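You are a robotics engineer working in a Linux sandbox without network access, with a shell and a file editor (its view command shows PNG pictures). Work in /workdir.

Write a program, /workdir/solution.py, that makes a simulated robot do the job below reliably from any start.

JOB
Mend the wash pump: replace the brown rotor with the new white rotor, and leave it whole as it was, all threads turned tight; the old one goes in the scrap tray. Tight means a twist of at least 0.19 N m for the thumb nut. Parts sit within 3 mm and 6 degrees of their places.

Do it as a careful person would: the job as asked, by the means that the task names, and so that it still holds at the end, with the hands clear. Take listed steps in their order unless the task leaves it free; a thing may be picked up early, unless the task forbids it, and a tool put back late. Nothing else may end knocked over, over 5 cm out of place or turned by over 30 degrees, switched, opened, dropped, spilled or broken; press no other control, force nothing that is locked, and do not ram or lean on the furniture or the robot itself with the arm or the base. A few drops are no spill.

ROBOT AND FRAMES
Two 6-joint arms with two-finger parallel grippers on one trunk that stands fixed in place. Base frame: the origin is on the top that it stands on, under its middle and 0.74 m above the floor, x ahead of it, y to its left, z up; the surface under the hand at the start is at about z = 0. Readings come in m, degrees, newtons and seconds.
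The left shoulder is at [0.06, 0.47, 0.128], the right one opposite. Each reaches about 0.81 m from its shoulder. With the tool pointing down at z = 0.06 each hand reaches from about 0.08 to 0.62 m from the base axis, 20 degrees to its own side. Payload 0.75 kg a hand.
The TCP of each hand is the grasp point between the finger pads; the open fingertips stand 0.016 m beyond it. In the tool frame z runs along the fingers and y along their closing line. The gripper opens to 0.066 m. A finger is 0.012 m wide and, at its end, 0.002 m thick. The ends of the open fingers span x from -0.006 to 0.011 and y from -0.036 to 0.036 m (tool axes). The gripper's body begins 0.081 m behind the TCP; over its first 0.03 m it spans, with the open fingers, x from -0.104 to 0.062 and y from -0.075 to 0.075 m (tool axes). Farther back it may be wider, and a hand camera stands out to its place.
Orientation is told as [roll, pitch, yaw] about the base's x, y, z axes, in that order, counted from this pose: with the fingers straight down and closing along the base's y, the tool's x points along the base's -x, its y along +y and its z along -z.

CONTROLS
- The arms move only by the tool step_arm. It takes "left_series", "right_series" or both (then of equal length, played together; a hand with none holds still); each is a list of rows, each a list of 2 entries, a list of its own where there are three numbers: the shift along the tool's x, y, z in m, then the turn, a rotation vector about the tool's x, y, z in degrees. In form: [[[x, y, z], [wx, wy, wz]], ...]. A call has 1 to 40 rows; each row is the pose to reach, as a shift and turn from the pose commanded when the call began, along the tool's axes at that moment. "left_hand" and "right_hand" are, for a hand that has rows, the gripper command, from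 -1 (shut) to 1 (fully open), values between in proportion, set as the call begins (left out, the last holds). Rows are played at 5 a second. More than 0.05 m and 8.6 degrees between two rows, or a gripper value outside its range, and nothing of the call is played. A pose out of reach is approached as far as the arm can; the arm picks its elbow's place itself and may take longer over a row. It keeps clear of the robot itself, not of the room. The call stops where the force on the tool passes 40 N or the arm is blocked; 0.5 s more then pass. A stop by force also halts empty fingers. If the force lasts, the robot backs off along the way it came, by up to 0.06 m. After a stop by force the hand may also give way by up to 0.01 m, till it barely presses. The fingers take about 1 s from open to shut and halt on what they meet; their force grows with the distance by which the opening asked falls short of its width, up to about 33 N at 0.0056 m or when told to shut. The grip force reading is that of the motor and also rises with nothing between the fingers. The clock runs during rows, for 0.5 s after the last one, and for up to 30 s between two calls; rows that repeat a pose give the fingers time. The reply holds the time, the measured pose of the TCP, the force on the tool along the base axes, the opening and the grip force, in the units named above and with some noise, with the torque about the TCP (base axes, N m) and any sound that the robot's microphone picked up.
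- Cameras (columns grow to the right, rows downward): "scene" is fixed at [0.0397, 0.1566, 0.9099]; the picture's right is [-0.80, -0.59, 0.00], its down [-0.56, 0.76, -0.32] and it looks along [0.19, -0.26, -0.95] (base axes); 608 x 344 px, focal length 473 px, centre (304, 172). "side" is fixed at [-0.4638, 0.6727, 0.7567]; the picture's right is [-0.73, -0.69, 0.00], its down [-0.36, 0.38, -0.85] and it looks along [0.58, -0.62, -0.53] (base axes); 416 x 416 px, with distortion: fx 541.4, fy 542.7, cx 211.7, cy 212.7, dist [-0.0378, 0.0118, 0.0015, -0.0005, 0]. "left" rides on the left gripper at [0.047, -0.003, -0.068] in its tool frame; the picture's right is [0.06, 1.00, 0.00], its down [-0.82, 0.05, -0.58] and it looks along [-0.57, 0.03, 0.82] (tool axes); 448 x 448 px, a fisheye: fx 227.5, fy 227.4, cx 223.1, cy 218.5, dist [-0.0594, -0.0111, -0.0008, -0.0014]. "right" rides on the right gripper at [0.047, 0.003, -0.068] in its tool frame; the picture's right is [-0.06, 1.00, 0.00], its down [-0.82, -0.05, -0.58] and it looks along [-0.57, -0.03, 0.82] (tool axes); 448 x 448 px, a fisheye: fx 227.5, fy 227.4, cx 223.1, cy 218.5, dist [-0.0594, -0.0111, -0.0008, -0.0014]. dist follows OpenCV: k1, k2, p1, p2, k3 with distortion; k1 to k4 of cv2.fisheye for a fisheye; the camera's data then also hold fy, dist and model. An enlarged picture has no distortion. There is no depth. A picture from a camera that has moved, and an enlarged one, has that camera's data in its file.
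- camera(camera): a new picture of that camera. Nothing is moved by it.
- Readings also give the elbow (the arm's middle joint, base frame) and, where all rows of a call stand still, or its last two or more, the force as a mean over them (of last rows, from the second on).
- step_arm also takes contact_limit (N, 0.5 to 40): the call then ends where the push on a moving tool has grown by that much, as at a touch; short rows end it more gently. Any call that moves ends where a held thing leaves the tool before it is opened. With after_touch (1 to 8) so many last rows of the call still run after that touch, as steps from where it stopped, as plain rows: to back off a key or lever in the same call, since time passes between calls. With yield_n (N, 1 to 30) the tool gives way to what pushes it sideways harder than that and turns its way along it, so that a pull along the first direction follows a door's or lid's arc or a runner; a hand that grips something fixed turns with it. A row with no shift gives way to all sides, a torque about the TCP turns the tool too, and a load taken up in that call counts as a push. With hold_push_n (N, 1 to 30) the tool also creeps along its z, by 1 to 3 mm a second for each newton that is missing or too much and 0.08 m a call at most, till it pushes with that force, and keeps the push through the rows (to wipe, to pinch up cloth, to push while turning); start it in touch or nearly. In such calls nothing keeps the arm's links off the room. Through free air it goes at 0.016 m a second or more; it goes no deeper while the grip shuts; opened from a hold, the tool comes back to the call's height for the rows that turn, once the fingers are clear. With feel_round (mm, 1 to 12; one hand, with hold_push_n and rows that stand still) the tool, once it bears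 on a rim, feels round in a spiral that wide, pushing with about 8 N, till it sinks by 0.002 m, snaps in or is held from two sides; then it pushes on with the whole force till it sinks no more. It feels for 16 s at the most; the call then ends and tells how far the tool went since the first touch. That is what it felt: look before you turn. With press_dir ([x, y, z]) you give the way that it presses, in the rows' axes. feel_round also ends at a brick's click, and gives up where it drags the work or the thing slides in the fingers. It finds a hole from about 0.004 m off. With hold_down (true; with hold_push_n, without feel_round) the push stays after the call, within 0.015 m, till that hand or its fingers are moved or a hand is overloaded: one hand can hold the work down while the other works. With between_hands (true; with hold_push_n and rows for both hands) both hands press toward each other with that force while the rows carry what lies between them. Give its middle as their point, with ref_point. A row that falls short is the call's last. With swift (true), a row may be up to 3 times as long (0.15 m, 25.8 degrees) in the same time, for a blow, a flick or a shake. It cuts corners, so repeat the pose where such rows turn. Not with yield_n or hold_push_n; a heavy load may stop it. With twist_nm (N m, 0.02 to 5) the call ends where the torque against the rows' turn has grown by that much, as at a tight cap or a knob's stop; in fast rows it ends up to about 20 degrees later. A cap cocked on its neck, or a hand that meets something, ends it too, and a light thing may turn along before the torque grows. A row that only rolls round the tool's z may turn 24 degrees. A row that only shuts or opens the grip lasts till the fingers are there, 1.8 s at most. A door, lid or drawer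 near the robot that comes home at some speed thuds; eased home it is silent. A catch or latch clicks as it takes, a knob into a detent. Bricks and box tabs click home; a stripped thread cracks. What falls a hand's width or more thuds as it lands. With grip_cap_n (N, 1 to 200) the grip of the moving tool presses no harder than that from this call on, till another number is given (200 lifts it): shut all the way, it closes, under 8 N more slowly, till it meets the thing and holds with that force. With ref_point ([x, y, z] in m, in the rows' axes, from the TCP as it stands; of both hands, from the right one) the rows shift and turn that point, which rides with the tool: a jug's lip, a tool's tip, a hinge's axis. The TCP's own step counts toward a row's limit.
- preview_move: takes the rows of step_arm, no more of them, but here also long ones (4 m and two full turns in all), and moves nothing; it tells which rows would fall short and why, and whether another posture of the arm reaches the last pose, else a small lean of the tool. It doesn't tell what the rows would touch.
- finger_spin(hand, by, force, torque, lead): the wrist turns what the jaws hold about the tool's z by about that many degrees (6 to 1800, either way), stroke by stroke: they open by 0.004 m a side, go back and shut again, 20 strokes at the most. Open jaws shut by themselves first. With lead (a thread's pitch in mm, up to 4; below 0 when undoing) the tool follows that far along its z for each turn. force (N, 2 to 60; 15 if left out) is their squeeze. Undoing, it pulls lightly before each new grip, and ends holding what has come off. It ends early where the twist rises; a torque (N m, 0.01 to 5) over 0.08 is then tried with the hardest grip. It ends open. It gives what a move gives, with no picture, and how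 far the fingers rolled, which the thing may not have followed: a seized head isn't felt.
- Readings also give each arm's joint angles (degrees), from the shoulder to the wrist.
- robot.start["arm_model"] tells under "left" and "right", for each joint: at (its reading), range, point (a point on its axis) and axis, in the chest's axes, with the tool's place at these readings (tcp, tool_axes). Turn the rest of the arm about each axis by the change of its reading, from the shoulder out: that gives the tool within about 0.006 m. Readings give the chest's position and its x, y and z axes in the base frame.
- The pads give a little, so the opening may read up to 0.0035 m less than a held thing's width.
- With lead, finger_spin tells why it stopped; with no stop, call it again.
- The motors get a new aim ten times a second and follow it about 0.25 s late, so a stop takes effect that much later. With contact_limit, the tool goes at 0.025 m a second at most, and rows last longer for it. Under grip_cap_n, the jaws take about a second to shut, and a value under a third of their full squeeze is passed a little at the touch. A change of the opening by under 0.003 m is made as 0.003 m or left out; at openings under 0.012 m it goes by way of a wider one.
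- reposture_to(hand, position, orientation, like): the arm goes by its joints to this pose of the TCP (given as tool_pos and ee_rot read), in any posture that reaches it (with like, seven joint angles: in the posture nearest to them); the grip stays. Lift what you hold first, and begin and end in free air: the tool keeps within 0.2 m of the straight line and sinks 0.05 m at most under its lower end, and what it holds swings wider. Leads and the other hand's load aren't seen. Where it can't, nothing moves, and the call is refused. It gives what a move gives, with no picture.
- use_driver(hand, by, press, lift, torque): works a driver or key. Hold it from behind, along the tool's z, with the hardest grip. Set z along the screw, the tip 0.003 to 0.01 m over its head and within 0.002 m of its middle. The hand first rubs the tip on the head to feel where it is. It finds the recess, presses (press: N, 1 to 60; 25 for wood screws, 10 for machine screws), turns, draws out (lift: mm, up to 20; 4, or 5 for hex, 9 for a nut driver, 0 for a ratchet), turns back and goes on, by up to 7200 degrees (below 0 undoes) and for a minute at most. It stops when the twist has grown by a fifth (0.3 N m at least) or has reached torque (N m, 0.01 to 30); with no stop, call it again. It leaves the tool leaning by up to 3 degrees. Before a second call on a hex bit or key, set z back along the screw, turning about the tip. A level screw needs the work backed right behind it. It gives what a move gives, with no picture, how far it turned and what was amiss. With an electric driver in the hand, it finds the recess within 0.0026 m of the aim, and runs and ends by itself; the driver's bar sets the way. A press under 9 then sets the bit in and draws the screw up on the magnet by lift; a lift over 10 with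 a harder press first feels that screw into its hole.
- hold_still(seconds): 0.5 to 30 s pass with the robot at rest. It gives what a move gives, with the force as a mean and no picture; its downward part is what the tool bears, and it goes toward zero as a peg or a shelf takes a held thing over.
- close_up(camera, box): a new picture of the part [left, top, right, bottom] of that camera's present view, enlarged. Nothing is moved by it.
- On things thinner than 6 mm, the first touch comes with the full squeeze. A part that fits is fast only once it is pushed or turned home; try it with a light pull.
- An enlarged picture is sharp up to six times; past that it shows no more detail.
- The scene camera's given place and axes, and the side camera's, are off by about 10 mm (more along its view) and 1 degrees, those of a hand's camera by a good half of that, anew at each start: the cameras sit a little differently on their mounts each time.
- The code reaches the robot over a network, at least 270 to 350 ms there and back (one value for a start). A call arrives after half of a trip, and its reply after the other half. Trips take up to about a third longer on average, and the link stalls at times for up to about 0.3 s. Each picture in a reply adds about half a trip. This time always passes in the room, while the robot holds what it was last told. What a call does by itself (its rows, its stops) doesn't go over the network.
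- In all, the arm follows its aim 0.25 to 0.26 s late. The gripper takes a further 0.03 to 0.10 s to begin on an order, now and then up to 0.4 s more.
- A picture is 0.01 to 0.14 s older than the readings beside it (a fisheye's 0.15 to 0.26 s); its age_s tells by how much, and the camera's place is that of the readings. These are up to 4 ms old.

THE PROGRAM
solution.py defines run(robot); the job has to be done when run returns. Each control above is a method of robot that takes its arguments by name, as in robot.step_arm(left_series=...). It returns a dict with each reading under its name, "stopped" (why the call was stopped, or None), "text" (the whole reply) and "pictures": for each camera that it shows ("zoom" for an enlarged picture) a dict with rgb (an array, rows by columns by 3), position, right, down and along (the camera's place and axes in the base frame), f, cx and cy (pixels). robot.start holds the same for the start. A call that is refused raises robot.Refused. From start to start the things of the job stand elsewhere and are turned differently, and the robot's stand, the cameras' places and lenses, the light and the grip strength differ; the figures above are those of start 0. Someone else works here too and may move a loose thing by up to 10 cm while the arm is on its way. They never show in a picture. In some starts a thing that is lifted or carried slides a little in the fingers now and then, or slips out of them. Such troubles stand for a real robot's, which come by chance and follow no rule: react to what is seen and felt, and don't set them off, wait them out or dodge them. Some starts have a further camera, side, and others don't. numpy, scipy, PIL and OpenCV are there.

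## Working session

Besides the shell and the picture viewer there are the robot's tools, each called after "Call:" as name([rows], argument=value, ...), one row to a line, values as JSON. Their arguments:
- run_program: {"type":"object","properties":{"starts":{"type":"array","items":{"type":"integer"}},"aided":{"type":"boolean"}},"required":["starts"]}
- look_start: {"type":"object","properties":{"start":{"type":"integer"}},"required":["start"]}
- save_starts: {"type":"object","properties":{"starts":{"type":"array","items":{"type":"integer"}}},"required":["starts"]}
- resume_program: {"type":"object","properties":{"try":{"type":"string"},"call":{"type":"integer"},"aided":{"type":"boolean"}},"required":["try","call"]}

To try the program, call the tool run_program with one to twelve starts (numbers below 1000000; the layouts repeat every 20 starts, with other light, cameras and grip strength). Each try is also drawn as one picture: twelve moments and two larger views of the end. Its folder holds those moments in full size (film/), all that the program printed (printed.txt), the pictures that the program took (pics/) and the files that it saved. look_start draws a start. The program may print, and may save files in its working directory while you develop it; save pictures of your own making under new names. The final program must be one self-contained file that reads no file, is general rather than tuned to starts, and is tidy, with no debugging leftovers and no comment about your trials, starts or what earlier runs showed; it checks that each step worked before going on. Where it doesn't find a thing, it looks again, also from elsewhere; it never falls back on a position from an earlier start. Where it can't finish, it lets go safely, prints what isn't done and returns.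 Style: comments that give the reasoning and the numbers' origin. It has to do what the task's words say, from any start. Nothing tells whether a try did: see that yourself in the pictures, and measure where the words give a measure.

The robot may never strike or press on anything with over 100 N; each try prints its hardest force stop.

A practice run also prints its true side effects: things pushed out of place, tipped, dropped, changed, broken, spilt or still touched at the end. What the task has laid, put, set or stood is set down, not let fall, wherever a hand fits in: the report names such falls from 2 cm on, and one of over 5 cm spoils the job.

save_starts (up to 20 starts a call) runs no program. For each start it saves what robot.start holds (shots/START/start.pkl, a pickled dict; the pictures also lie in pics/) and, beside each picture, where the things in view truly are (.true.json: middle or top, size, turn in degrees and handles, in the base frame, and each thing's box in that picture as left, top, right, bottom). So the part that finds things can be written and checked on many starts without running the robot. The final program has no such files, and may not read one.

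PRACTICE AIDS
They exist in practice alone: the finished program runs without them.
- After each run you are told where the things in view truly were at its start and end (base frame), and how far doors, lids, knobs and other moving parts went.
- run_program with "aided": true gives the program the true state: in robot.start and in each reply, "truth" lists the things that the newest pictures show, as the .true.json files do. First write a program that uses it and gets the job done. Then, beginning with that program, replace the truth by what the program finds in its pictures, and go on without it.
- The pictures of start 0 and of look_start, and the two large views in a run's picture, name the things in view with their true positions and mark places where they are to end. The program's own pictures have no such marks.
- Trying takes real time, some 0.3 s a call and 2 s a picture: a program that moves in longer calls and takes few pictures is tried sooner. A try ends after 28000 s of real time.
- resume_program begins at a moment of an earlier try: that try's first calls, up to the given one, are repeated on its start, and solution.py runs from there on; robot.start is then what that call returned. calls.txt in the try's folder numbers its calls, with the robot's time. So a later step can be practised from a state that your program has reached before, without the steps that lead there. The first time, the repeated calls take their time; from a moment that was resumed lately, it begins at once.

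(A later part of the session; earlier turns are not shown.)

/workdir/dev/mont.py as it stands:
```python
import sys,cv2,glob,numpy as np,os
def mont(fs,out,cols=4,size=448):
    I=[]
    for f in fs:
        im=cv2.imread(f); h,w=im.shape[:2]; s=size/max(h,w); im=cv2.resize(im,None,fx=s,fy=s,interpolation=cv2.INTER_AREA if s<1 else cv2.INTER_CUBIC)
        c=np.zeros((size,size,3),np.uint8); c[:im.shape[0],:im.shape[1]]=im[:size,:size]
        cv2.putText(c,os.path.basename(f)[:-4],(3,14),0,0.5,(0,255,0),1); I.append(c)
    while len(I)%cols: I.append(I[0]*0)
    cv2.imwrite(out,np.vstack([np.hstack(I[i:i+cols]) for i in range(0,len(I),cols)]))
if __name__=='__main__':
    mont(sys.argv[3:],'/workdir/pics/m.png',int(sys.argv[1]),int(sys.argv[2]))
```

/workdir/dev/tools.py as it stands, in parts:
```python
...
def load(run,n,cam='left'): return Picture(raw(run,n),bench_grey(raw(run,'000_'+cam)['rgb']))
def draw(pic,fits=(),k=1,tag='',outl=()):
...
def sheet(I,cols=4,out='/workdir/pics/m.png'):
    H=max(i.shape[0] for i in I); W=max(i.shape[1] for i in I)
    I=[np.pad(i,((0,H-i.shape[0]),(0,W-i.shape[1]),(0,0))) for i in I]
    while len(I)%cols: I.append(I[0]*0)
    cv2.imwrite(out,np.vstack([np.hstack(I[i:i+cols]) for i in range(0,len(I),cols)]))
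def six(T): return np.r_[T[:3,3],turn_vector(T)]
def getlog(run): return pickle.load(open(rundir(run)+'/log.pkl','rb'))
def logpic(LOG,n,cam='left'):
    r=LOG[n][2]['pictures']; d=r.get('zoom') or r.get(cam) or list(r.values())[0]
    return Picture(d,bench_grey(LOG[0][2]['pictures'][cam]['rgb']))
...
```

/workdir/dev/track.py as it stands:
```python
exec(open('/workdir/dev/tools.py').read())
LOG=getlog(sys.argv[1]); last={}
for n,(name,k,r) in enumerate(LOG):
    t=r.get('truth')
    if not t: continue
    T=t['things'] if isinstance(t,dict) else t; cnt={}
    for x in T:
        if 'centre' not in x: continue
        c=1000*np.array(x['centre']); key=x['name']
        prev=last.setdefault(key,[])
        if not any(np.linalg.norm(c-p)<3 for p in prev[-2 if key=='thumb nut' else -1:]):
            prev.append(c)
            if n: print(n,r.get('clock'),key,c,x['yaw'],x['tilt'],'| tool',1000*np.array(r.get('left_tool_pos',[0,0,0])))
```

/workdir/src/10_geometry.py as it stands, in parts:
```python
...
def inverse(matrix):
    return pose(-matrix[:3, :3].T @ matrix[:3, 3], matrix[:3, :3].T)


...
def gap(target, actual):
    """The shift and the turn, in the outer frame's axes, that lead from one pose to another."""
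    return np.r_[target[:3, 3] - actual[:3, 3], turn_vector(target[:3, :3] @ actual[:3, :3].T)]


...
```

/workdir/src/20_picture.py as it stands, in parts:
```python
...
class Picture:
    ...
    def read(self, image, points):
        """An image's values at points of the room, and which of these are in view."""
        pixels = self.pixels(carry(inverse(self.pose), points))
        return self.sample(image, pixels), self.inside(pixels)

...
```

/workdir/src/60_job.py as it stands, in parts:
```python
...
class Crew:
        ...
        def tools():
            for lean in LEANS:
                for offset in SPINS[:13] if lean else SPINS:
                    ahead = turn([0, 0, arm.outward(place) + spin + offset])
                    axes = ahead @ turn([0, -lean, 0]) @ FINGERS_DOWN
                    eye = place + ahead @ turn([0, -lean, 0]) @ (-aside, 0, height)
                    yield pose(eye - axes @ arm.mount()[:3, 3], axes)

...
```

```bash
cd /workdir && head -c 7000 runs/013_start1/printed.txt; python dev/track.py /workdir/runs/013_start1 | head -60
```

```text
#3 t=8 calibrate left
#22 t=40 move_part first thumb nut  
#26 t=45 straddle left first thumb nut 
#40 undo [201.6   92.71  90.46] 23.4
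#43 undo [201.35  93.11  90.95] 23.4
#46 undo [201.57  92.45  91.67] 23.4
#49 undo [201.78  92.45  92.28] 23.4
#55 undo [201.79  92.55  93.2 ] 23.4
#58 undo [201.95  92.86  93.83] 23.4
#61 undo [201.75  92.84  94.55] 23.4
#64 undo [202.01  92.89  95.52] 23.4
#67 undo [201.88  92.48  95.47] 23.4
#70 undo [201.8   92.74  96.16] 23.4
#71 t=207 lift left first thumb nut
#74 t=211 set_down left 
#87 t=244 move_part second thumb nut  
#91 t=250 straddle left second thumb nut 
#108 undo [197.71 -12.08  90.5 ] 23.7
#111 undo [197.65 -11.88  91.5 ] 24.0
#115 undo [197.71 -11.72  91.83] 24.0
#119 undo [197.64 -11.3   92.71] 24.0
#122 undo [197.91 -11.28  93.23] 23.7
#125 undo [197.53 -12.01  93.8 ] 23.7
#128 undo [197.34 -11.88  94.96] 23.4
#131 undo [197.17 -11.61  95.71] 23.4
#134 undo [197.38 -11.8   96.62] 23.4
#141 undo [197.6  -12.05  95.46] 23.4
#142 t=446 lift left second thumb nut
#145 t=449 set_down left 
#158 t=484 move_part housing  
#162 t=490 straddle left housing 
#173 t=528 lift left housing
#176 t=534 set_down left 
#188 t=565 move_part diffuser ring  
#192 t=572 straddle left diffuser ring 
#206 t=625 lift left diffuser ring
#209 t=630 set_down left 
#220 t=656 move_part brown rotor  
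#221 t=662 calibrate right
#242 t=696 straddle right brown rotor 
#256 t=748 lift right brown rotor
#263 t=764 set_down right 
#275 t=796 identify right brown rotor 
#278 t=799 identify right brown rotor 
#281 t=805 identify right brown rotor 
#286 t=815 identify right brown rotor 
#288 t=820 identify right brown rotor 
#291 t=828 identify right brown rotor 
#299 t=852 identify right brown rotor 
#302 t=858 identify right brown rotor 
#307 t=871 identify right brown rotor 
#316 t=898 identify right brown rotor 
#325 t=928 identify right brown rotor 
#327 t=932 identify right brown rotor 
#331 t=941 identify right brown rotor 
#334 t=949 identify right brown rotor 
#337 t=957 identify right brown rotor 
the brown rotor is nowhere to be seen; trying again
#340 t=965 back_off right
#344 t=974 identify right brown rotor 
#347 t=979 identify right brown rotor 
#349 t=985 identify right brown rotor 
#357 t=1011 identify right brown rotor 
#360 t=1016 identify right brown rotor 
#362 t=1021 identify right brown rotor 
#372 t=1049 identify right brown rotor 
#381 t=1077 identify right brown rotor 
#383 t=1081 identify right brown rotor 
#387 t=1090 identify right brown rotor 
#390 t=1098 identify right brown rotor 
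#393 t=1106 identify right brown rotor 
the brown rotor is nowhere to be seen; trying again
#396 t=1114 back_off right
#400 t=1123 identify right brown rotor 
#403 t=1129 identify right brown rotor 
#405 t=1134 identify right brown rotor 
#413 t=1161 identify right brown rotor 
#416 t=1166 identify right brown rotor 
#419 t=1170 identify right brown rotor 
#429 t=1200 identify right brown rotor 
#432 t=1208 identify right brown rotor 
#434 t=1212 identify right brown rotor 
#443 t=1238 identify right brown rotor 
#445 t=1242 identify right brown rotor 
#449 t=1251 identify right brown rotor 
#452 t=1259 identify right brown rotor 
#454 t=1261 identify right brown rotor 
the brown rotor is nowhere to be seen; trying again
#457 t=1269 back_off right
#462 t=1280 identify right brown rotor 
#465 t=1286 identify right brown rotor 
#467 t=1291 identify right brown rotor 
#475 t=1312 identify right brown rotor 
#486 t=1340 identify right brown rotor 
#494 t=1368 identify right brown rotor 
#497 t=1376 identify right brown rotor 
#499 t=1380 identify right brown rotor 
#503 t=1388 identify right brown rotor 
#505 t=1394 identify right brown rotor 
#507 t=1397 identify right brown rotor 
the brown rotor is nowhere to be seen; trying again
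#509 t=1401 back_off right
#514 t=1412 identify right brown rotor 
#517 t=1417 identify right brown rotor 
#519 t=1422 identify right brown rotor 
#527 t=1444 identify right brown rotor 
#538 t=1472 identify right brown rotor 
#547 t=1501 identify right brown rotor 
#549 t=1506 identify right brown rotor 
#553 t=1514 identify right brown rotor 
#556 t=1521 identify right brown rotor 
the brown rotor is nowhere to be seen; trying again
#558 t=1524 back_off right
#560 t=1527 identify right brown rotor 
#562 t=1531 identify right brown rotor 
#567 t=1542 identify right brown rotor 
#570 t=1548 identify right brown rotor 
#572 t=1553 identify right brown rotor 
#580 t=1574 identify right brown rotor 
#583 t=1579 identify right brown rotor 
#585 t=1584 identify right brown rotor 
#597 t=1616 identify right brown rotor 
#601 t=1625 identify right brown rotor 
#603 t=1631 identify right brown rotor 
the brown rotor is nowhere to be seen; trying again
#605 t=1634 back_off right
#610 t=1645 identify right brown rotor 
#613 t=1651 identify right brown rotor 
#615 t=1656 identify right brown rotor 
#623 t=1677 identify right brown rotor 
#634 t=1705 identify right brown rotor 
#642 t=1733 identify right brown rotor 
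#646 t=1742 identify right brown rotor 
#648 t=1748 identify right brown rotor 
#650 t=1751 identify right brown rotor 
the brown rotor is nowhere to be seen; trying again
#652 t=1754 back_off right
real 1233 cpu 97
Traceback (most recent call last):
  File "solution.py", line 1591, in run
    try: _run(robot)
         ~~~~^^^^^^^
  File "solution.py", line 1551, in run
    Repair(robot).mend()
    ~~~~~~~~~~~~~~~~~~^^
  File "solution.py", line 1541, in mend
    self.move_part(self.old_rotor, self.in_tray, self.scrap)
    ~~~~~~~~~~~~~~^^^^^^^^^^^^^^^^^^^^^^^^^^^^^^^^^^^^^^^^^^
  File "solution.py", line 1582, in g
    note(f't={self.link.readings["clock"]:.0f}',name,*[getattr(x,'name',getattr(x,'side','')) for x in a]); return f(self,*a,**k)
                                                                                                                   ~^^^^^^^^^^^^^
  File "solution.py", line 1512, in move_part
    raise Trouble(f"the {part.name} could not be moved")
<run_path>.Trouble: the brown rotor could not be moved
48 124.6 thumb nut [220.  82. 100.] -96.0 0 | tool [215.1  80.1 119.7]
63 182.7 thumb nut [220.  82. 103.] -100.0 0 | tool [215.5  80.7 121.8]
63 182.7 thumb nut [221. -22.  97.] -89.0 0 | tool [215.5  80.7 121.8]
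72 208.6 thumb nut [220.  82. 113.] 80.0 0 | tool [215.7  80.7 133.4]
73 210.8 thumb nut [219.  83. 130.] 80.0 0 | tool [215.1  81.8 150.1]
73 210.8 thumb nut [221. -22.  97.] -89.0 0 | tool [215.1  81.8 150.1]
75 214.5 thumb nut [215. 194.  49.] 80.0 2 | tool [210.6 192.3  68.3]
77 216.7 thumb nut [217. 194.  29.] 81.0 1 | tool [212.6 192.1  47.5]
77 216.7 thumb nut [221. -22.  97.] -89.0 0 | tool [212.6 192.1  47.5]
78 222.1 thumb nut [213. 196.  20.] 80.0 1 | tool [208.7 194.2  39. ]
80 229.8 thumb nut [213. 197.   7.] 80.0 1 | tool [209.  194.8  25.6]
80 229.8 thumb nut [221. -22.  97.] -89.0 0 | tool [209.  194.8  25.6]
118 357.4 thumb nut [221. -22. 100.] -93.0 0 | tool [217.5 -21.8 119.1]
119 None thumb nut [213. 197.   7.] 80.0 0 | tool [0 0 0]
130 399.7 thumb nut [220. -22. 103.] -100.0 0 | tool [216.5 -22.8 123.7]
143 447.5 thumb nut [220. -21. 110.] 78.0 0 | tool [216.7 -21.7 130.7]
144 449.4 thumb nut [213. 197.   7.] 80.0 0 | tool [216.5 -21.4 146.4]
144 449.4 thumb nut [220. -21. 126.] 79.0 0 | tool [216.5 -21.4 146.4]
146 455.0 thumb nut [277. 197.  48.] 78.0 4 | tool [274.  195.2  67.9]
147 None thumb nut [213. 197.   7.] 80.0 0 | tool [0 0 0]
148 457.0 thumb nut [279. 199.  29.] 79.0 2 | tool [274.9 196.9  49.1]
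149 462.5 thumb nut [276. 200.  21.] 79.0 2 | tool [271.8 197.5  40.4]
150 467.9 thumb nut [213. 197.   7.] 80.0 0 | tool [273.4 196.9  38.2]
151 470.2 thumb nut [277. 201.   7.] 79.0 1 | tool [272.8 197.8  26.4]
174 529.7 pump housing [236.  29.  94.] -90.0 0 | tool [217.2  28.5 125.3]
175 533.6 pump housing [236.  30. 148.] -90.0 0 | tool [216.5  30.1 179.7]
177 538.9 pump housing [368. 282.  70.] -89.0 1 | tool [350.5 280.  100.1]
179 541.0 pump housing [370. 281.  50.] -89.0 2 | tool [352.3 279.5  79.4]
180 546.5 pump housing [367. 282.  41.] -89.0 1 | tool [350.  280.4  71. ]
181 551.9 pump housing [368. 283.  38.] -89.0 0 | tool [350.3 280.7  68.1]
182 554.2 pump housing [369. 283.  28.] -90.0 0 | tool [351.2 281.1  57.6]
207 626.9 diffuser ring [221.  29.  80.] -90.0 0 | tool [217.2  28.1 101.2]
208 629.6 diffuser ring [221.  29. 109.] -88.0 1 | tool [216.9  29.3 130.3]
210 635.0 diffuser ring [242. 258.  55.] -88.0 1 | tool [238.9 256.2  74.3]
212 637.5 diffuser ring [242. 258.  33.] -87.0 1 | tool [239.3 255.8  52.6]
213 642.9 diffuser ring [242. 262.  25.] -87.0 1 | tool [238.8 260.1  43.7]
214 645.6 diffuser ring [242. 262.  13.] -87.0 0 | tool [238.8 259.9  31.8]
257 750.4 brown rotor [220.  29.  63.] -90.0 0 | tool [301.3 474.4 242.2]
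258 753.8 brown rotor [221.  28. 104.] -91.0 1 | tool [301.3 474.4 242.2]
261 761.2 brown rotor [ 279. -336.  215.] -144.0 0 | tool [301.3 474.4 242.2]
262 763.7 brown rotor [ 306. -459.  210.] -163.0 2 | tool [301.3 474.4 242.2]
264 769.4 brown rotor [ 347. -157.   72.] -117.0 1 | tool [301.3 474.4 242.2]
266 772.0 brown rotor [ 346. -155.   50.] -118.0 1 | tool [301.3 474.4 242.2]
267 777.4 brown rotor [ 343. -158.   40.] -117.0 1 | tool [301.3 474.4 242.2]
268 782.9 brown rotor [ 345. -160.   39.] -117.0 0 | tool [301.3 474.4 242.2]
269 785.5 brown rotor [ 344. -159.   27.] -117.0 0 | tool [301.3 474.4 242.2]
279 804.6 leaflet [630. -92. 143.] -79.0 6 | tool [301.3 474.4 242.2]
282 808.2 leaflet [618. -92. 133.] -80.0 0 | tool [301.3 474.4 242.2]
300 856.8 leaflet [620. -89. 133.] -80.0 0 | tool [302.9 474.4 241.3]
303 863.4 leaflet [623. -90. 135.] -80.0 2 | tool [302.7 474.1 241.2]
305 869.0 leaflet [619. -91. 133.] -80.0 0 | tool [302.5 474.  241.1]
333 949.3 leaflet [652. -75. 136.] -88.0 2 | tool [301.  472.4 243.1]
335 955.3 leaflet [647. -75. 133.] -88.0 0 | tool [300.8 472.8 242.9]
389 1098.4 leaflet [651. -73. 133.] -89.0 0 | tool [300.2 472.5 242.1]
395 1113.7 leaflet [665. -73. 141.] -89.0 6 | tool [300.  472.3 242. ]
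397 1117.3 leaflet [652. -72. 133.] -90.0 0 | tool [300.  472.3 242. ]
451 1258.7 leaflet [655. -72. 134.] -90.0 1 | tool [300.5 473.2 243. ]
453 1261.3 leaflet [649. -36. 133.] -91.0 0 | tool [300.5 473.2 242.9]
455 1267.0 leaflet [516. 187. 133.] -137.0 0 | tool [300.5 473.2 242.8]
496 1375.5 leaflet [536. 187. 133.] -133.0 0 | tool [301.8 473.4 242.3]
```

View /workdir/runs/013_start1/film.png

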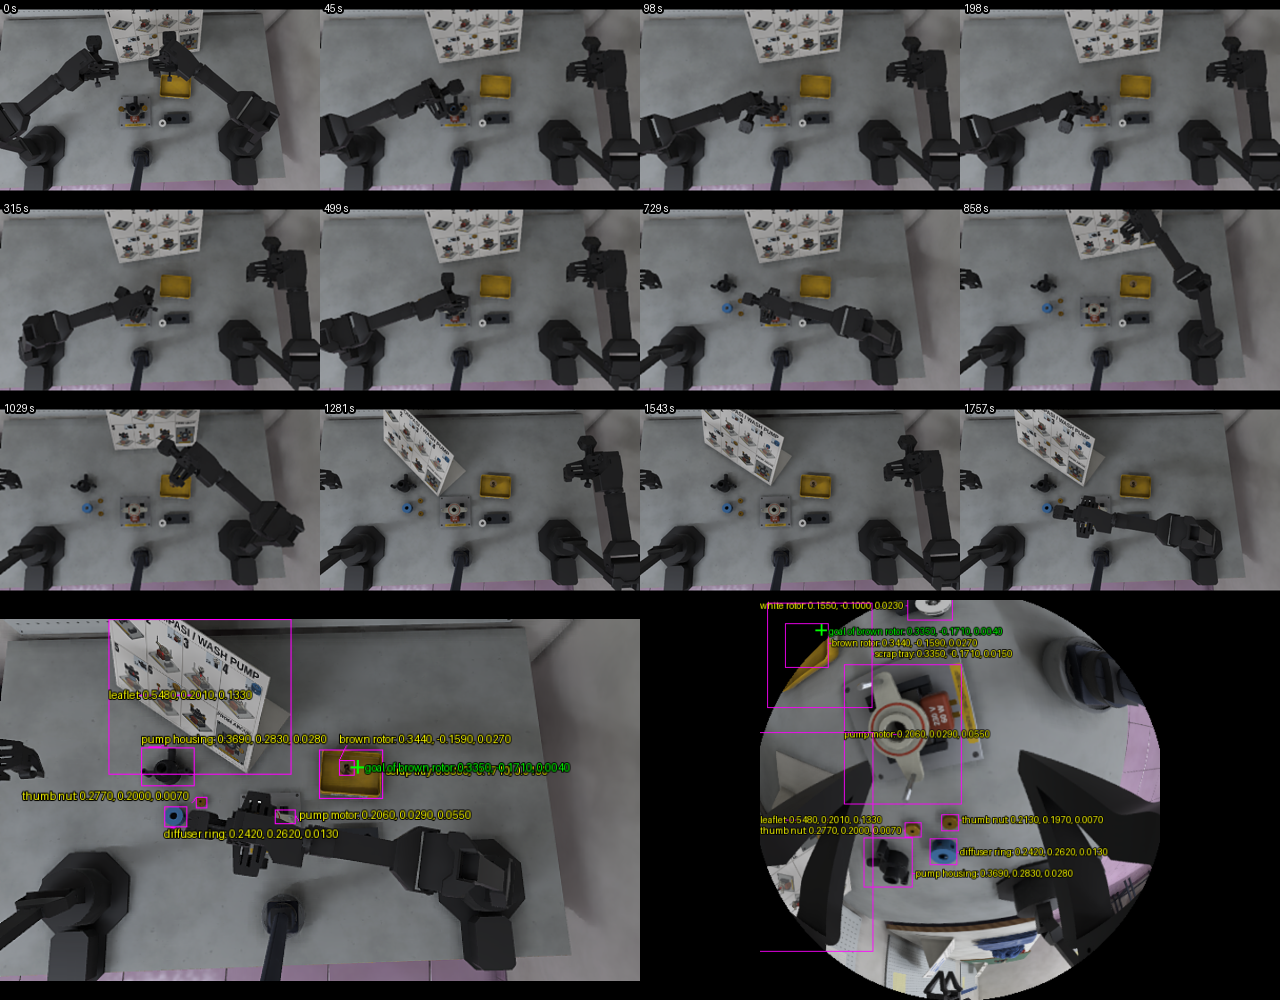

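```bash
cd /workdir && cat > dev/vf.py <<'E'
# vf.py RUNDIR COLS SIZE n...  : pictures with their fits
exec(open('/workdir/dev/tools.py').read())
from types import SimpleNamespace as NS
LOG=getlog(sys.argv[1]); cols=int(sys.argv[2]); size=int(sys.argv[3]); I=[]
for n in sys.argv[4:]:
    n=int(n); note=LOG[n][2].get('note')
    p=logpic(LOG,n,note['side'] if note else 'scene'); fits=[NS(**f) for f in note['fits']] if note else []
    fits=sorted(fits,key=lambda f:-f.share)[:1]
    I.append(draw(p,fits,k=size/max(p.size),tag=f'{n} '+' '.join(f'{f.name[:12]} {f.share:.2f}' for f in fits)))
sheet(I,cols)
E
cat > dev/lf.py <<'E'
# list fits
exec(open('/workdir/dev/tools.py').read())
LOG=getlog(sys.argv[1]); a,b=int(sys.argv[2]),int(sys.argv[3])
for n in range(a,min(b,len(LOG))):
    note=LOG[n][2].get('note')
    if note:
        for f in sorted(note['fits'],key=lambda f:-f['share'])[:1]:
            if len(sys.argv)>4 and sys.argv[4] not in f['name']: continue
            print(n,note['side'][0],f['name'][:16].ljust(16),'H' if f['held'] else ' ',f"{f['share']:.2f} {len(f['rows']):3d}",six(inverse(f['plate'])@f['pose']),'  d',gap(f['pose'],f['guess']))
E
python dev/lf.py 13 0 280; python dev/vf.py 13 4 420 240 248 259 265 273 274 172 205
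```

```text
8 l plate              0.88 304 [  4.67 -15.86   3.89  -1.55   3.12   1.15]   d [ 0.26 -0.32  3.89 -1.39  3.19  0.82]
11 l plate              0.98 187 [-2.63 -0.91  0.5  -0.14 -0.04 -0.07]   d [-2.67 -0.77  0.5  -0.14 -0.03 -0.07]
14 l plate              0.98 298 [ 0.04  0.72 -0.43 -0.09  0.26  0.03]   d [ 0.08  0.72 -0.43 -0.08  0.26  0.03]
18 l plate              0.98 296 [ 0.72 -0.21  0.45  0.1  -0.16  0.  ]   d [ 0.71 -0.25  0.45  0.09 -0.16  0.  ]
21 l plate              0.98 189 [ 0.26  1.11 -0.7   0.42  0.14  0.05]   d [ 0.32  1.1  -0.7   0.42  0.12  0.05]
24 l plate              1.00 228 [-0.29 -0.34  0.38 -0.1   0.05 -0.07]   d [-0.31 -0.32  0.38 -0.1   0.06 -0.07]
26 l first thumb nut    0.76  92 [-0.16 52.24 91.37 -0.25  0.18 -0.  ]   d [-0.14  0.24  1.37 -0.24  0.19 -0.  ]
32 l plate              0.88 104 [-0.93 -0.22 -0.09 -0.13  0.11 -0.1 ]   d [-0.94 -0.17 -0.09 -0.12  0.12 -0.1 ]
34 l first thumb nut    0.85  92 [-0.27 52.   89.08 -0.27  0.43 -0.  ]   d [-0.13 -0.23 -2.29 -0.01  0.25 -0.  ]
40 l first thumb nut    0.80  76 [-0.41 52.29 90.46 -0.26  0.43 -0.  ]   d [-0.13  0.3   1.38  0.   -0.   -0.  ]
43 l first thumb nut    0.81  78 [-0.69 52.67 90.95 -0.26  0.4  -0.  ]   d [-0.26  0.4   0.49  0.   -0.03  0.  ]
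46 l first thumb nut    0.86  80 [-0.43 52.03 91.67 -0.23  0.4  -0.  ]   d [ 0.23 -0.66  0.72  0.02  0.   -0.  ]
49 l first thumb nut    0.81  80 [-0.22 52.05 92.28 -0.19  0.41 -0.  ]   d [ 0.21  0.01  0.61  0.04  0.01 -0.  ]
55 l first thumb nut    0.86  76 [-0.21 52.14 93.2  -0.16  0.38 -0.  ]   d [ 0.01  0.1   0.92  0.03 -0.03 -0.  ]
58 l first thumb nut    0.87  77 [-0.07 52.46 93.83 -0.14  0.35 -0.  ]   d [ 0.15  0.31  0.63  0.03 -0.02 -0.  ]
61 l first thumb nut    0.90  80 [-0.27 52.42 94.55 -0.1   0.31 -0.  ]   d [-0.19 -0.03  0.72  0.03 -0.05 -0.  ]
64 l first thumb nut    0.90  79 [-0.01 52.49 95.52 -0.09  0.29 -0.  ]   d [ 0.26  0.06  0.97  0.01 -0.02 -0.  ]
67 l first thumb nut    0.89  80 [-0.12 52.07 95.47 -0.06  0.27 -0.  ]   d [-0.13 -0.41 -0.06  0.03 -0.03 -0.  ]
70 l first thumb nut    0.84  80 [-0.21 52.33 96.16 -0.03  0.26 -0.  ]   d [-0.08  0.26  0.7   0.03 -0.01 -0.  ]
74 l first thumb nut  H 0.81  80 [ -0.31  53.36 122.66   0.9    0.07   0.28]   d [-0.19  0.18 -0.17  0.72 -0.29 -0.  ]
76 l first thumb nut  H 0.85  75 [ -5.73 163.96  41.36  -1.99   0.    -0.11]   d [ 0.07 -0.26 -0.29 -0.99  0.63 -0.02]
86 l first thumb nut    0.83  92 [ -7.36 166.91   0.27  -0.26  -0.17   0.42]   d [ 0.74  0.04  1.24  0.04 -0.17  0.  ]
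89 l plate              0.99 272 [0.71 0.01 0.07 0.08 0.03 0.11]   d [ 0.71 -0.03  0.07  0.08  0.03  0.11]
90 l motor              1.00  14 [ 0.  -0.2 -0.   0.  -0.   0.4]   d [-0.01 -0.2  -0.    0.   -0.    0.4 ]
91 l second thumb nut   0.82  92 [  1.04 -51.81  90.76  -0.19  -0.61  -0.  ]   d [ 1.05  0.14  0.76 -0.22 -0.59 -0.  ]
97 l plate              0.99 139 [-0.51 -0.17 -0.12 -0.19 -0.12 -0.1 ]   d [-0.52 -0.15 -0.12 -0.19 -0.11 -0.1 ]
99 l second thumb nut   0.80  92 [  1.02 -51.97  89.95  -0.28  -0.29  -0.  ]   d [-0.02 -0.16 -0.81 -0.07  0.32 -0.  ]
108 l second thumb nut   0.82  76 [  1.19 -52.56  90.5   -0.25  -0.26  -0.  ]   d [ 0.13 -0.6   0.55  0.03  0.02  0.  ]
111 l second thumb nut   0.79  82 [  1.12 -52.36  91.5   -0.24  -0.25  -0.  ]   d [-0.06  0.2   1.    0.01  0.02 -0.  ]
115 l second thumb nut   0.84  80 [  1.17 -52.2   91.83  -0.22  -0.25  -0.  ]   d [ 0.06  0.15  0.33  0.03 -0.01  0.  ]
119 l second thumb nut   0.91  80 [  1.08 -51.78  92.71  -0.18  -0.24  -0.  ]   d [-0.07  0.43  0.88  0.04  0.01  0.  ]
122 l second thumb nut   0.88  80 [  1.35 -51.75  93.23  -0.13  -0.22  -0.  ]   d [0.27 0.01 0.53 0.04 0.02 0.  ]
125 l second thumb nut   0.86  77 [  1.01 -52.49  93.8   -0.09  -0.23  -0.  ]   d [-0.38 -0.72  0.57  0.05 -0.01  0.  ]
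128 l second thumb nut   0.90  80 [  0.81 -52.38  94.96  -0.05  -0.25  -0.  ]   d [-0.19  0.13  1.16  0.04 -0.02  0.  ]
131 l second thumb nut   0.92  74 [  0.62 -52.11  95.71  -0.01  -0.24  -0.  ]   d [-0.17  0.27  0.75  0.04  0.01  0.  ]
134 l second thumb nut   0.93  74 [  0.84 -52.3   96.62   0.03  -0.23  -0.  ]   d [ 0.21 -0.2   0.91  0.04  0.01  0.  ]
141 l second thumb nut   0.89  80 [  1.07 -52.54  95.46   0.06  -0.21  -0.  ]   d [ 0.22 -0.25 -1.16  0.04  0.02  0.  ]
145 l second thumb nut H 0.84  80 [  0.61 -50.82 118.81  -0.29   0.2   -0.03]   d [ 0.02  0.12  0.31 -0.83  0.4   0.  ]
147 l second thumb nut H 0.83  77 [ 56.82 167.85  39.62  -2.71   0.86  -0.21]   d [-0.21  0.2  -2.05 -1.2   1.46 -0.05]
157 l second thumb nut   0.85  92 [ 55.99 171.     0.31  -0.11   0.1    0.16]   d [ 0.32 -0.04  1.57 -0.03  0.15  0.  ]
160 l plate              1.00 280 [ 0.33  0.09 -0.15  0.05  0.09  0.08]   d [ 0.34  0.08 -0.15  0.05  0.09  0.08]
161 l motor              1.00  13 [ 0.   -0.31  0.    0.    0.    0.15]   d [-0.02 -0.31  0.    0.    0.    0.15]
162 l housing            0.73 228 [ 0.28 -0.66 57.78 -0.24 -0.02  0.01]   d [ 0.25 -0.67 -0.22 -0.24 -0.01  0.01]
167 l plate              0.99 212 [-0.4  -0.35  0.16 -0.13  0.23 -0.08]   d [-0.42 -0.33  0.16 -0.12  0.24 -0.08]
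168 l motor              0.95  40 [ 0.   -0.44 -0.01  0.   -0.    0.23]   d [-0.02 -0.44 -0.01  0.   -0.    0.23]
169 l housing            0.86 215 [ 0.31 -0.71 57.6  -0.19 -0.13 -0.05]   d [ 0.02 -0.05 -0.18  0.05 -0.11 -0.06]
176 l housing          H 0.85 207 [  0.21   0.28 119.28   0.26   0.04   0.33]   d [-0.13 -0.58 -0.13  0.03  0.16  0.02]
178 l housing          H 0.88 207 [131.18 252.16  40.56  -1.17   0.01   0.28]   d [-0.02  0.36  0.09  0.11  0.38 -0.01]
187 l housing            0.78 225 [131.65 254.5   -1.57   0.26  -0.26   0.39]   d [ 0.26  0.94  0.09  0.53 -0.16  0.32]
190 l plate              0.99 298 [ 0.26  0.54 -0.15  0.07  0.04  0.04]   d [ 0.29  0.52 -0.15  0.07  0.04  0.04]
191 l motor              0.94 162 [ 0.22 -0.51 -0.03  0.01  0.01  0.06]   d [ 0.22 -0.08 -0.02  0.01  0.01 -0.17]
192 l diffuser ring      0.96 137 [ 0.14 -0.58 58.15 -0.24  0.04  0.  ]   d [ 0.11 -0.59  0.15 -0.23  0.05  0.  ]
197 l plate              0.98 243 [-0.7  -0.49 -0.09  0.02  0.12 -0.09]   d [-0.72 -0.45 -0.09  0.02  0.12 -0.09]
198 l motor              0.91 158 [ 0.13 -0.62 -0.03  0.02  0.01 -0.03]   d [-0.1  -0.11 -0.01  0.01  0.   -0.08]
199 l diffuser ring      1.00 137 [ 0.05 -0.66 57.94 -0.2  -0.02  0.  ]   d [-0.1  -0.07 -0.21  0.03 -0.06 -0.  ]
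209 l diffuser ring    H 0.87 132 [ 0.85 -0.52 96.86  0.41 -0.02  2.41]   d [ 0.16 -0.87  0.52  0.17  0.06  2.  ]
211 l diffuser ring    H 0.78 132 [ 21.71 228.19  41.93  -1.32  -0.65   2.17]   d [-0.02  0.26 -0.24  0.04 -0.02  0.  ]
219 l diffuser ring      0.96 137 [ 21.18 232.54  -0.35  -0.04  -0.08   2.88]   d [ 0.86  0.66 -0.02  0.43  0.08  0.5 ]
227 r plate              0.89 249 [25.29  6.74  1.31  1.42 -2.67  2.89]   d [ 0.48  2.46  1.31  1.35 -2.7  -0.4 ]
230 r plate              1.00 247 [ 3.59 -0.89  0.33  0.35 -0.27 -0.05]   d [ 3.53 -1.08  0.33  0.34 -0.29 -0.05]
233 r plate              0.99 295 [-1.11  0.9  -0.5   0.26  0.06  0.09]   d [-1.06  0.96 -0.5   0.26  0.05  0.09]
237 r plate              0.99 299 [-0.54 -0.21  0.2  -0.2   0.12 -0.02]   d [-0.55 -0.18  0.2  -0.19  0.13 -0.02]
240 r plate              0.98 298 [ 0.29 -0.18 -0.09 -0.06 -0.12  0.01]   d [ 0.28 -0.2  -0.09 -0.06 -0.12  0.01]
241 r motor              0.97 233 [ 0.16 -0.52 -0.04  0.01  0.01 -0.01]   d [ 0.03  0.1  -0.   -0.01 -0.    0.02]
242 r brown rotor        0.80 115 [ 0.35 -0.08 32.04  0.72 -0.07  0.  ]   d [ 0.34 -0.09  0.04  0.72 -0.11  0.  ]
247 r plate              0.99 237 [ 0.05 -0.03 -0.15 -0.01  0.01 -0.04]   d [ 0.05 -0.04 -0.15 -0.01  0.01 -0.04]
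248 r motor              0.91 188 [ 0.16 -0.53 -0.01  0.01  0.01 -0.06]   d [ 0.   -0.02  0.02  0.    0.   -0.06]
249 r brown rotor        0.74 114 [ 0.51  0.04 31.99  0.88 -0.29 -0.01]   d [ 0.17  0.1  -0.05  0.14 -0.23 -0.01]
259 r brown rotor      H 0.52 121 [ 0.87 -1.48 81.24 -0.01  0.31 -0.24]   d [ 0.52 -0.06  0.57 -0.25  0.52  0.  ]
265 r brown rotor      H 0.60 122 [ 129.12 -186.38   48.93    1.32   -0.84  -25.25]   d [ 0.49 -0.21 -0.42 -0.55 -0.38 -0.02]
274 r brown rotor        0.23 114 [ 124.64 -188.75    4.78    0.56    0.1   -24.66]   d [-0.61 -0.13  0.96  0.14  0.05  0.  ]
278 r brown rotor        0.24 115 [ 124.79 -188.84    3.87    0.06   -0.02    3.06]   d [-1.99 -2.64  3.87  0.06 -0.02  0.06]Traceback (most recent call last):
  File "/workdir/dev/vf.py", line 7, in <module>
    p=logpic(LOG,n,note['side'] if note else 'scene'); fits=[NS(**f) for f in note['fits']] if note else []
  File "<string>", line 28, in logpic
IndexError: list index out of range
```

View /workdir/pics/m.png

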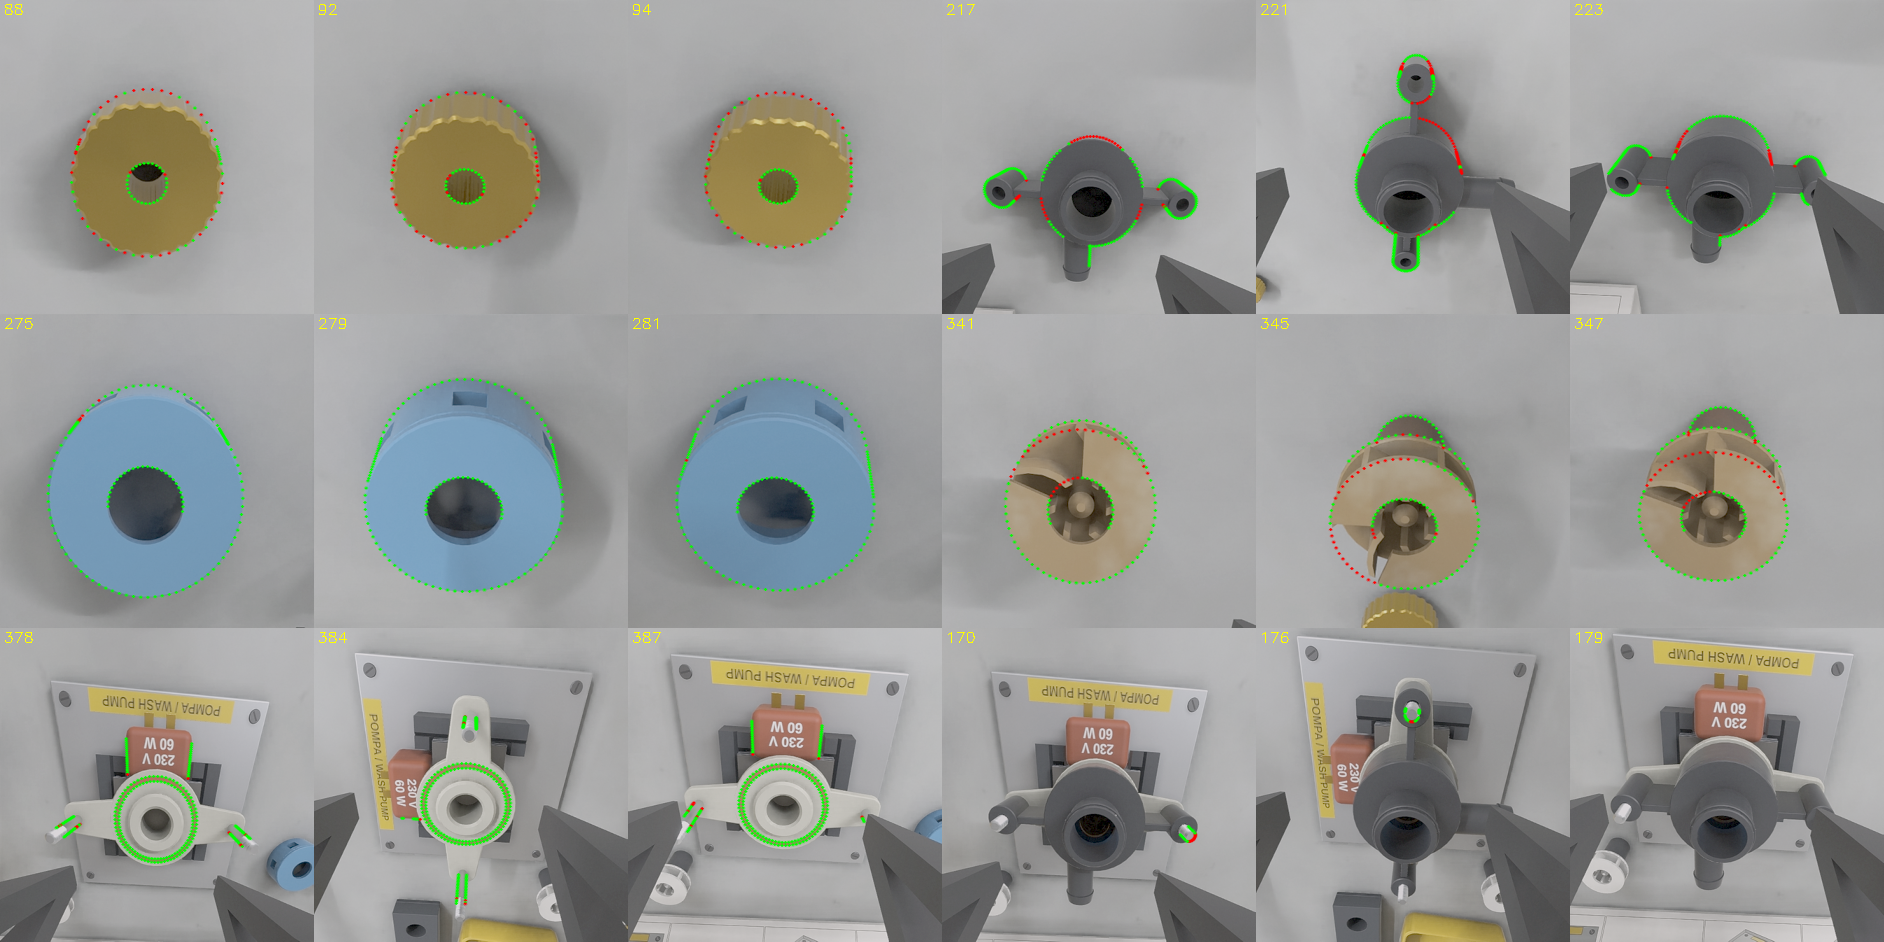

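```bash
cd /workdir && python dev/vf.py 13 4 420 242 249 259 265 274 278 176 211 74 147 209 90
```

```text
(no output)
```

View /workdir/pics/m.png

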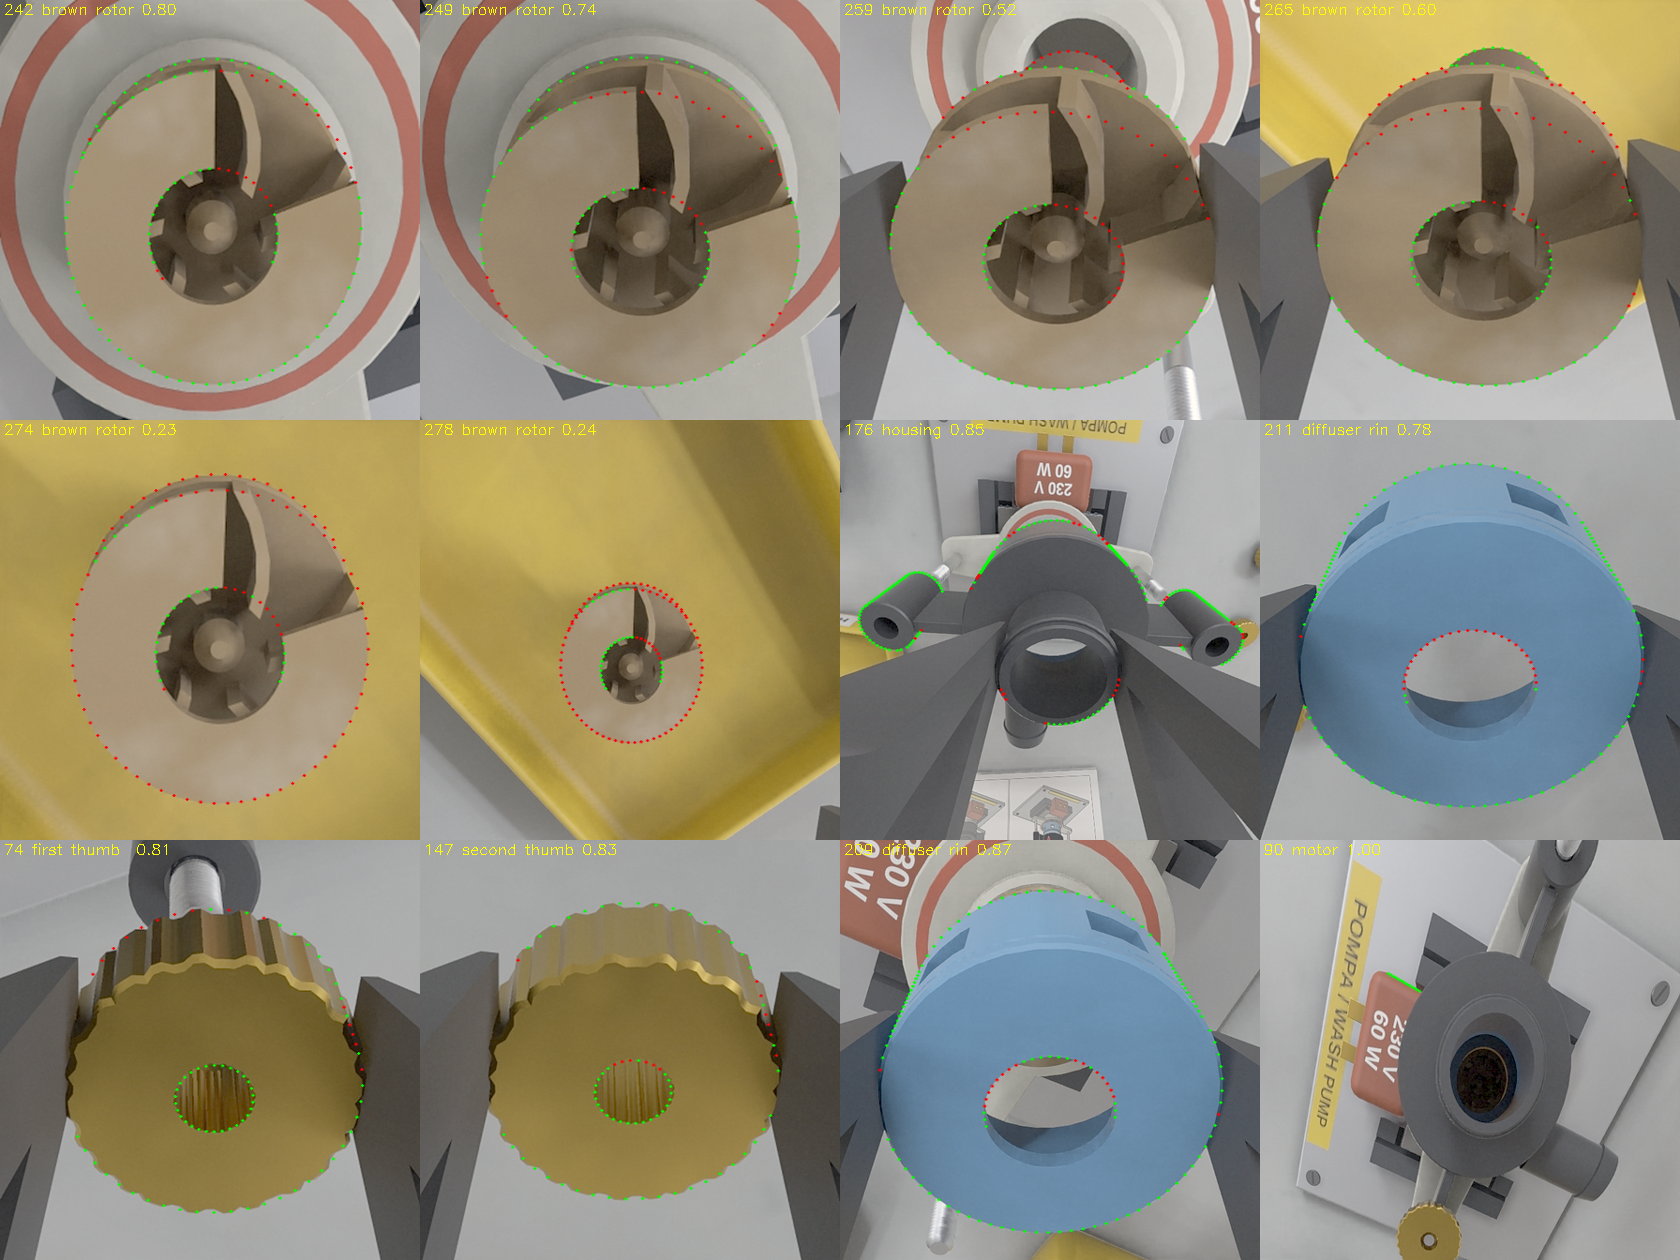

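```bash
cd /workdir && python - <<'E'
import json,glob
for s in range(20):
    f=glob.glob(f'shots/{s}/pics/*scene.true.json')[0]
    t=json.load(open(f)); T=t['things'] if isinstance(t,dict) else t
    for x in T:
        if x['name']=='leaflet': print(s,{k:v for k,v in x.items() if k not in('name',)})
E
python dev/mont.py 4 480 $(for s in $(seq 0 19); do ls shots/$s/pics/*scene.png; done)
```

```text
0 {'centre': [0.496, -0.004, 0.133], 'size': [0.42, 0.193, 0.265], 'yaw': -81.0, 'tilt': 0, 'foot_top_z': [0.0, 0.265], 'box': [29, 0, 264, 238]}
1 {'centre': [0.594, -0.086, 0.133], 'size': [0.42, 0.193, 0.265], 'yaw': -83.0, 'tilt': 0, 'foot_top_z': [0.0, 0.265], 'box': [197, 0, 386, 102]}
2 {'centre': [0.456, -0.013, 0.133], 'size': [0.42, 0.193, 0.265], 'yaw': -83.0, 'tilt': 0, 'foot_top_z': [0.0, 0.265], 'box': [53, 0, 293, 190]}
3 {'centre': [0.569, 0.14, 0.133], 'size': [0.42, 0.193, 0.265], 'yaw': -93.0, 'tilt': 0, 'foot_top_z': [0.0, 0.265], 'box': [304, 31, 466, 185]}
4 {'centre': [0.596, 0.031, 0.133], 'size': [0.42, 0.193, 0.265], 'yaw': -85.0, 'tilt': 0, 'foot_top_z': [0.0, 0.265], 'box': [250, 5, 418, 122]}
5 {'centre': [0.559, -0.042, 0.133], 'size': [0.42, 0.193, 0.265], 'yaw': -100.0, 'tilt': 0, 'foot_top_z': [0.0, 0.265], 'box': [129, 17, 298, 182]}
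6 {'centre': [0.523, 0.112, 0.133], 'size': [0.42, 0.193, 0.265], 'yaw': -81.0, 'tilt': 0, 'foot_top_z': [0.0, 0.265], 'box': [83, 0, 326, 116]}
7 {'centre': [0.642, 0.013, 0.133], 'size': [0.42, 0.193, 0.265], 'yaw': -83.0, 'tilt': 0, 'foot_top_z': [0.0, 0.265], 'box': [214, 0, 383, 93]}
8 {'centre': [0.653, 0.18, 0.133], 'size': [0.42, 0.193, 0.265], 'yaw': -85.0, 'tilt': 0, 'foot_top_z': [0.0, 0.265], 'box': [11, 0, 262, 174]}
9 {'centre': [0.457, -0.06, 0.133], 'size': [0.42, 0.193, 0.265], 'yaw': -77.0, 'tilt': 0, 'foot_top_z': [0.0, 0.265], 'box': [101, 0, 330, 165]}
10 {'centre': [0.588, 0.079, 0.133], 'size': [0.42, 0.193, 0.265], 'yaw': -98.0, 'tilt': 0, 'foot_top_z': [0.0, 0.265], 'box': [137, 0, 357, 109]}
11 {'centre': [0.641, 0.077, 0.133], 'size': [0.42, 0.193, 0.265], 'yaw': -90.0, 'tilt': 0, 'foot_top_z': [0.0, 0.265], 'box': [252, 0, 455, 100]}
12 {'centre': [0.477, 0.014, 0.133], 'size': [0.42, 0.193, 0.265], 'yaw': -90.0, 'tilt': 0, 'foot_top_z': [0.0, 0.265], 'box': [308, 276, 562, 344]}
13 {'centre': [0.551, 0.018, 0.133], 'size': [0.42, 0.193, 0.265], 'yaw': -82.0, 'tilt': 0, 'foot_top_z': [0.0, 0.265], 'box': [292, 7, 471, 173]}
14 {'centre': [0.608, 0.014, 0.133], 'size': [0.42, 0.193, 0.265], 'yaw': -80.0, 'tilt': 0, 'foot_top_z': [0.0, 0.265], 'box': [113, 0, 304, 163]}
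15 {'centre': [0.584, 0.179, 0.133], 'size': [0.42, 0.193, 0.265], 'yaw': -85.0, 'tilt': 0, 'foot_top_z': [0.0, 0.265], 'box': [46, 0, 298, 166]}
16 {'centre': [0.52, 0.047, 0.133], 'size': [0.42, 0.193, 0.265], 'yaw': -99.0, 'tilt': 0, 'foot_top_z': [0.0, 0.265], 'box': [354, 144, 570, 344]}
17 {'centre': [0.561, -0.015, 0.133], 'size': [0.42, 0.193, 0.265], 'yaw': -80.0, 'tilt': 0, 'foot_top_z': [0.0, 0.265], 'box': [297, 19, 480, 178]}
19 {'centre': [0.545, -0.003, 0.133], 'size': [0.42, 0.193, 0.265], 'yaw': -82.0, 'tilt': 0, 'foot_top_z': [0.0, 0.265], 'box': [30, 121, 242, 344]}
```

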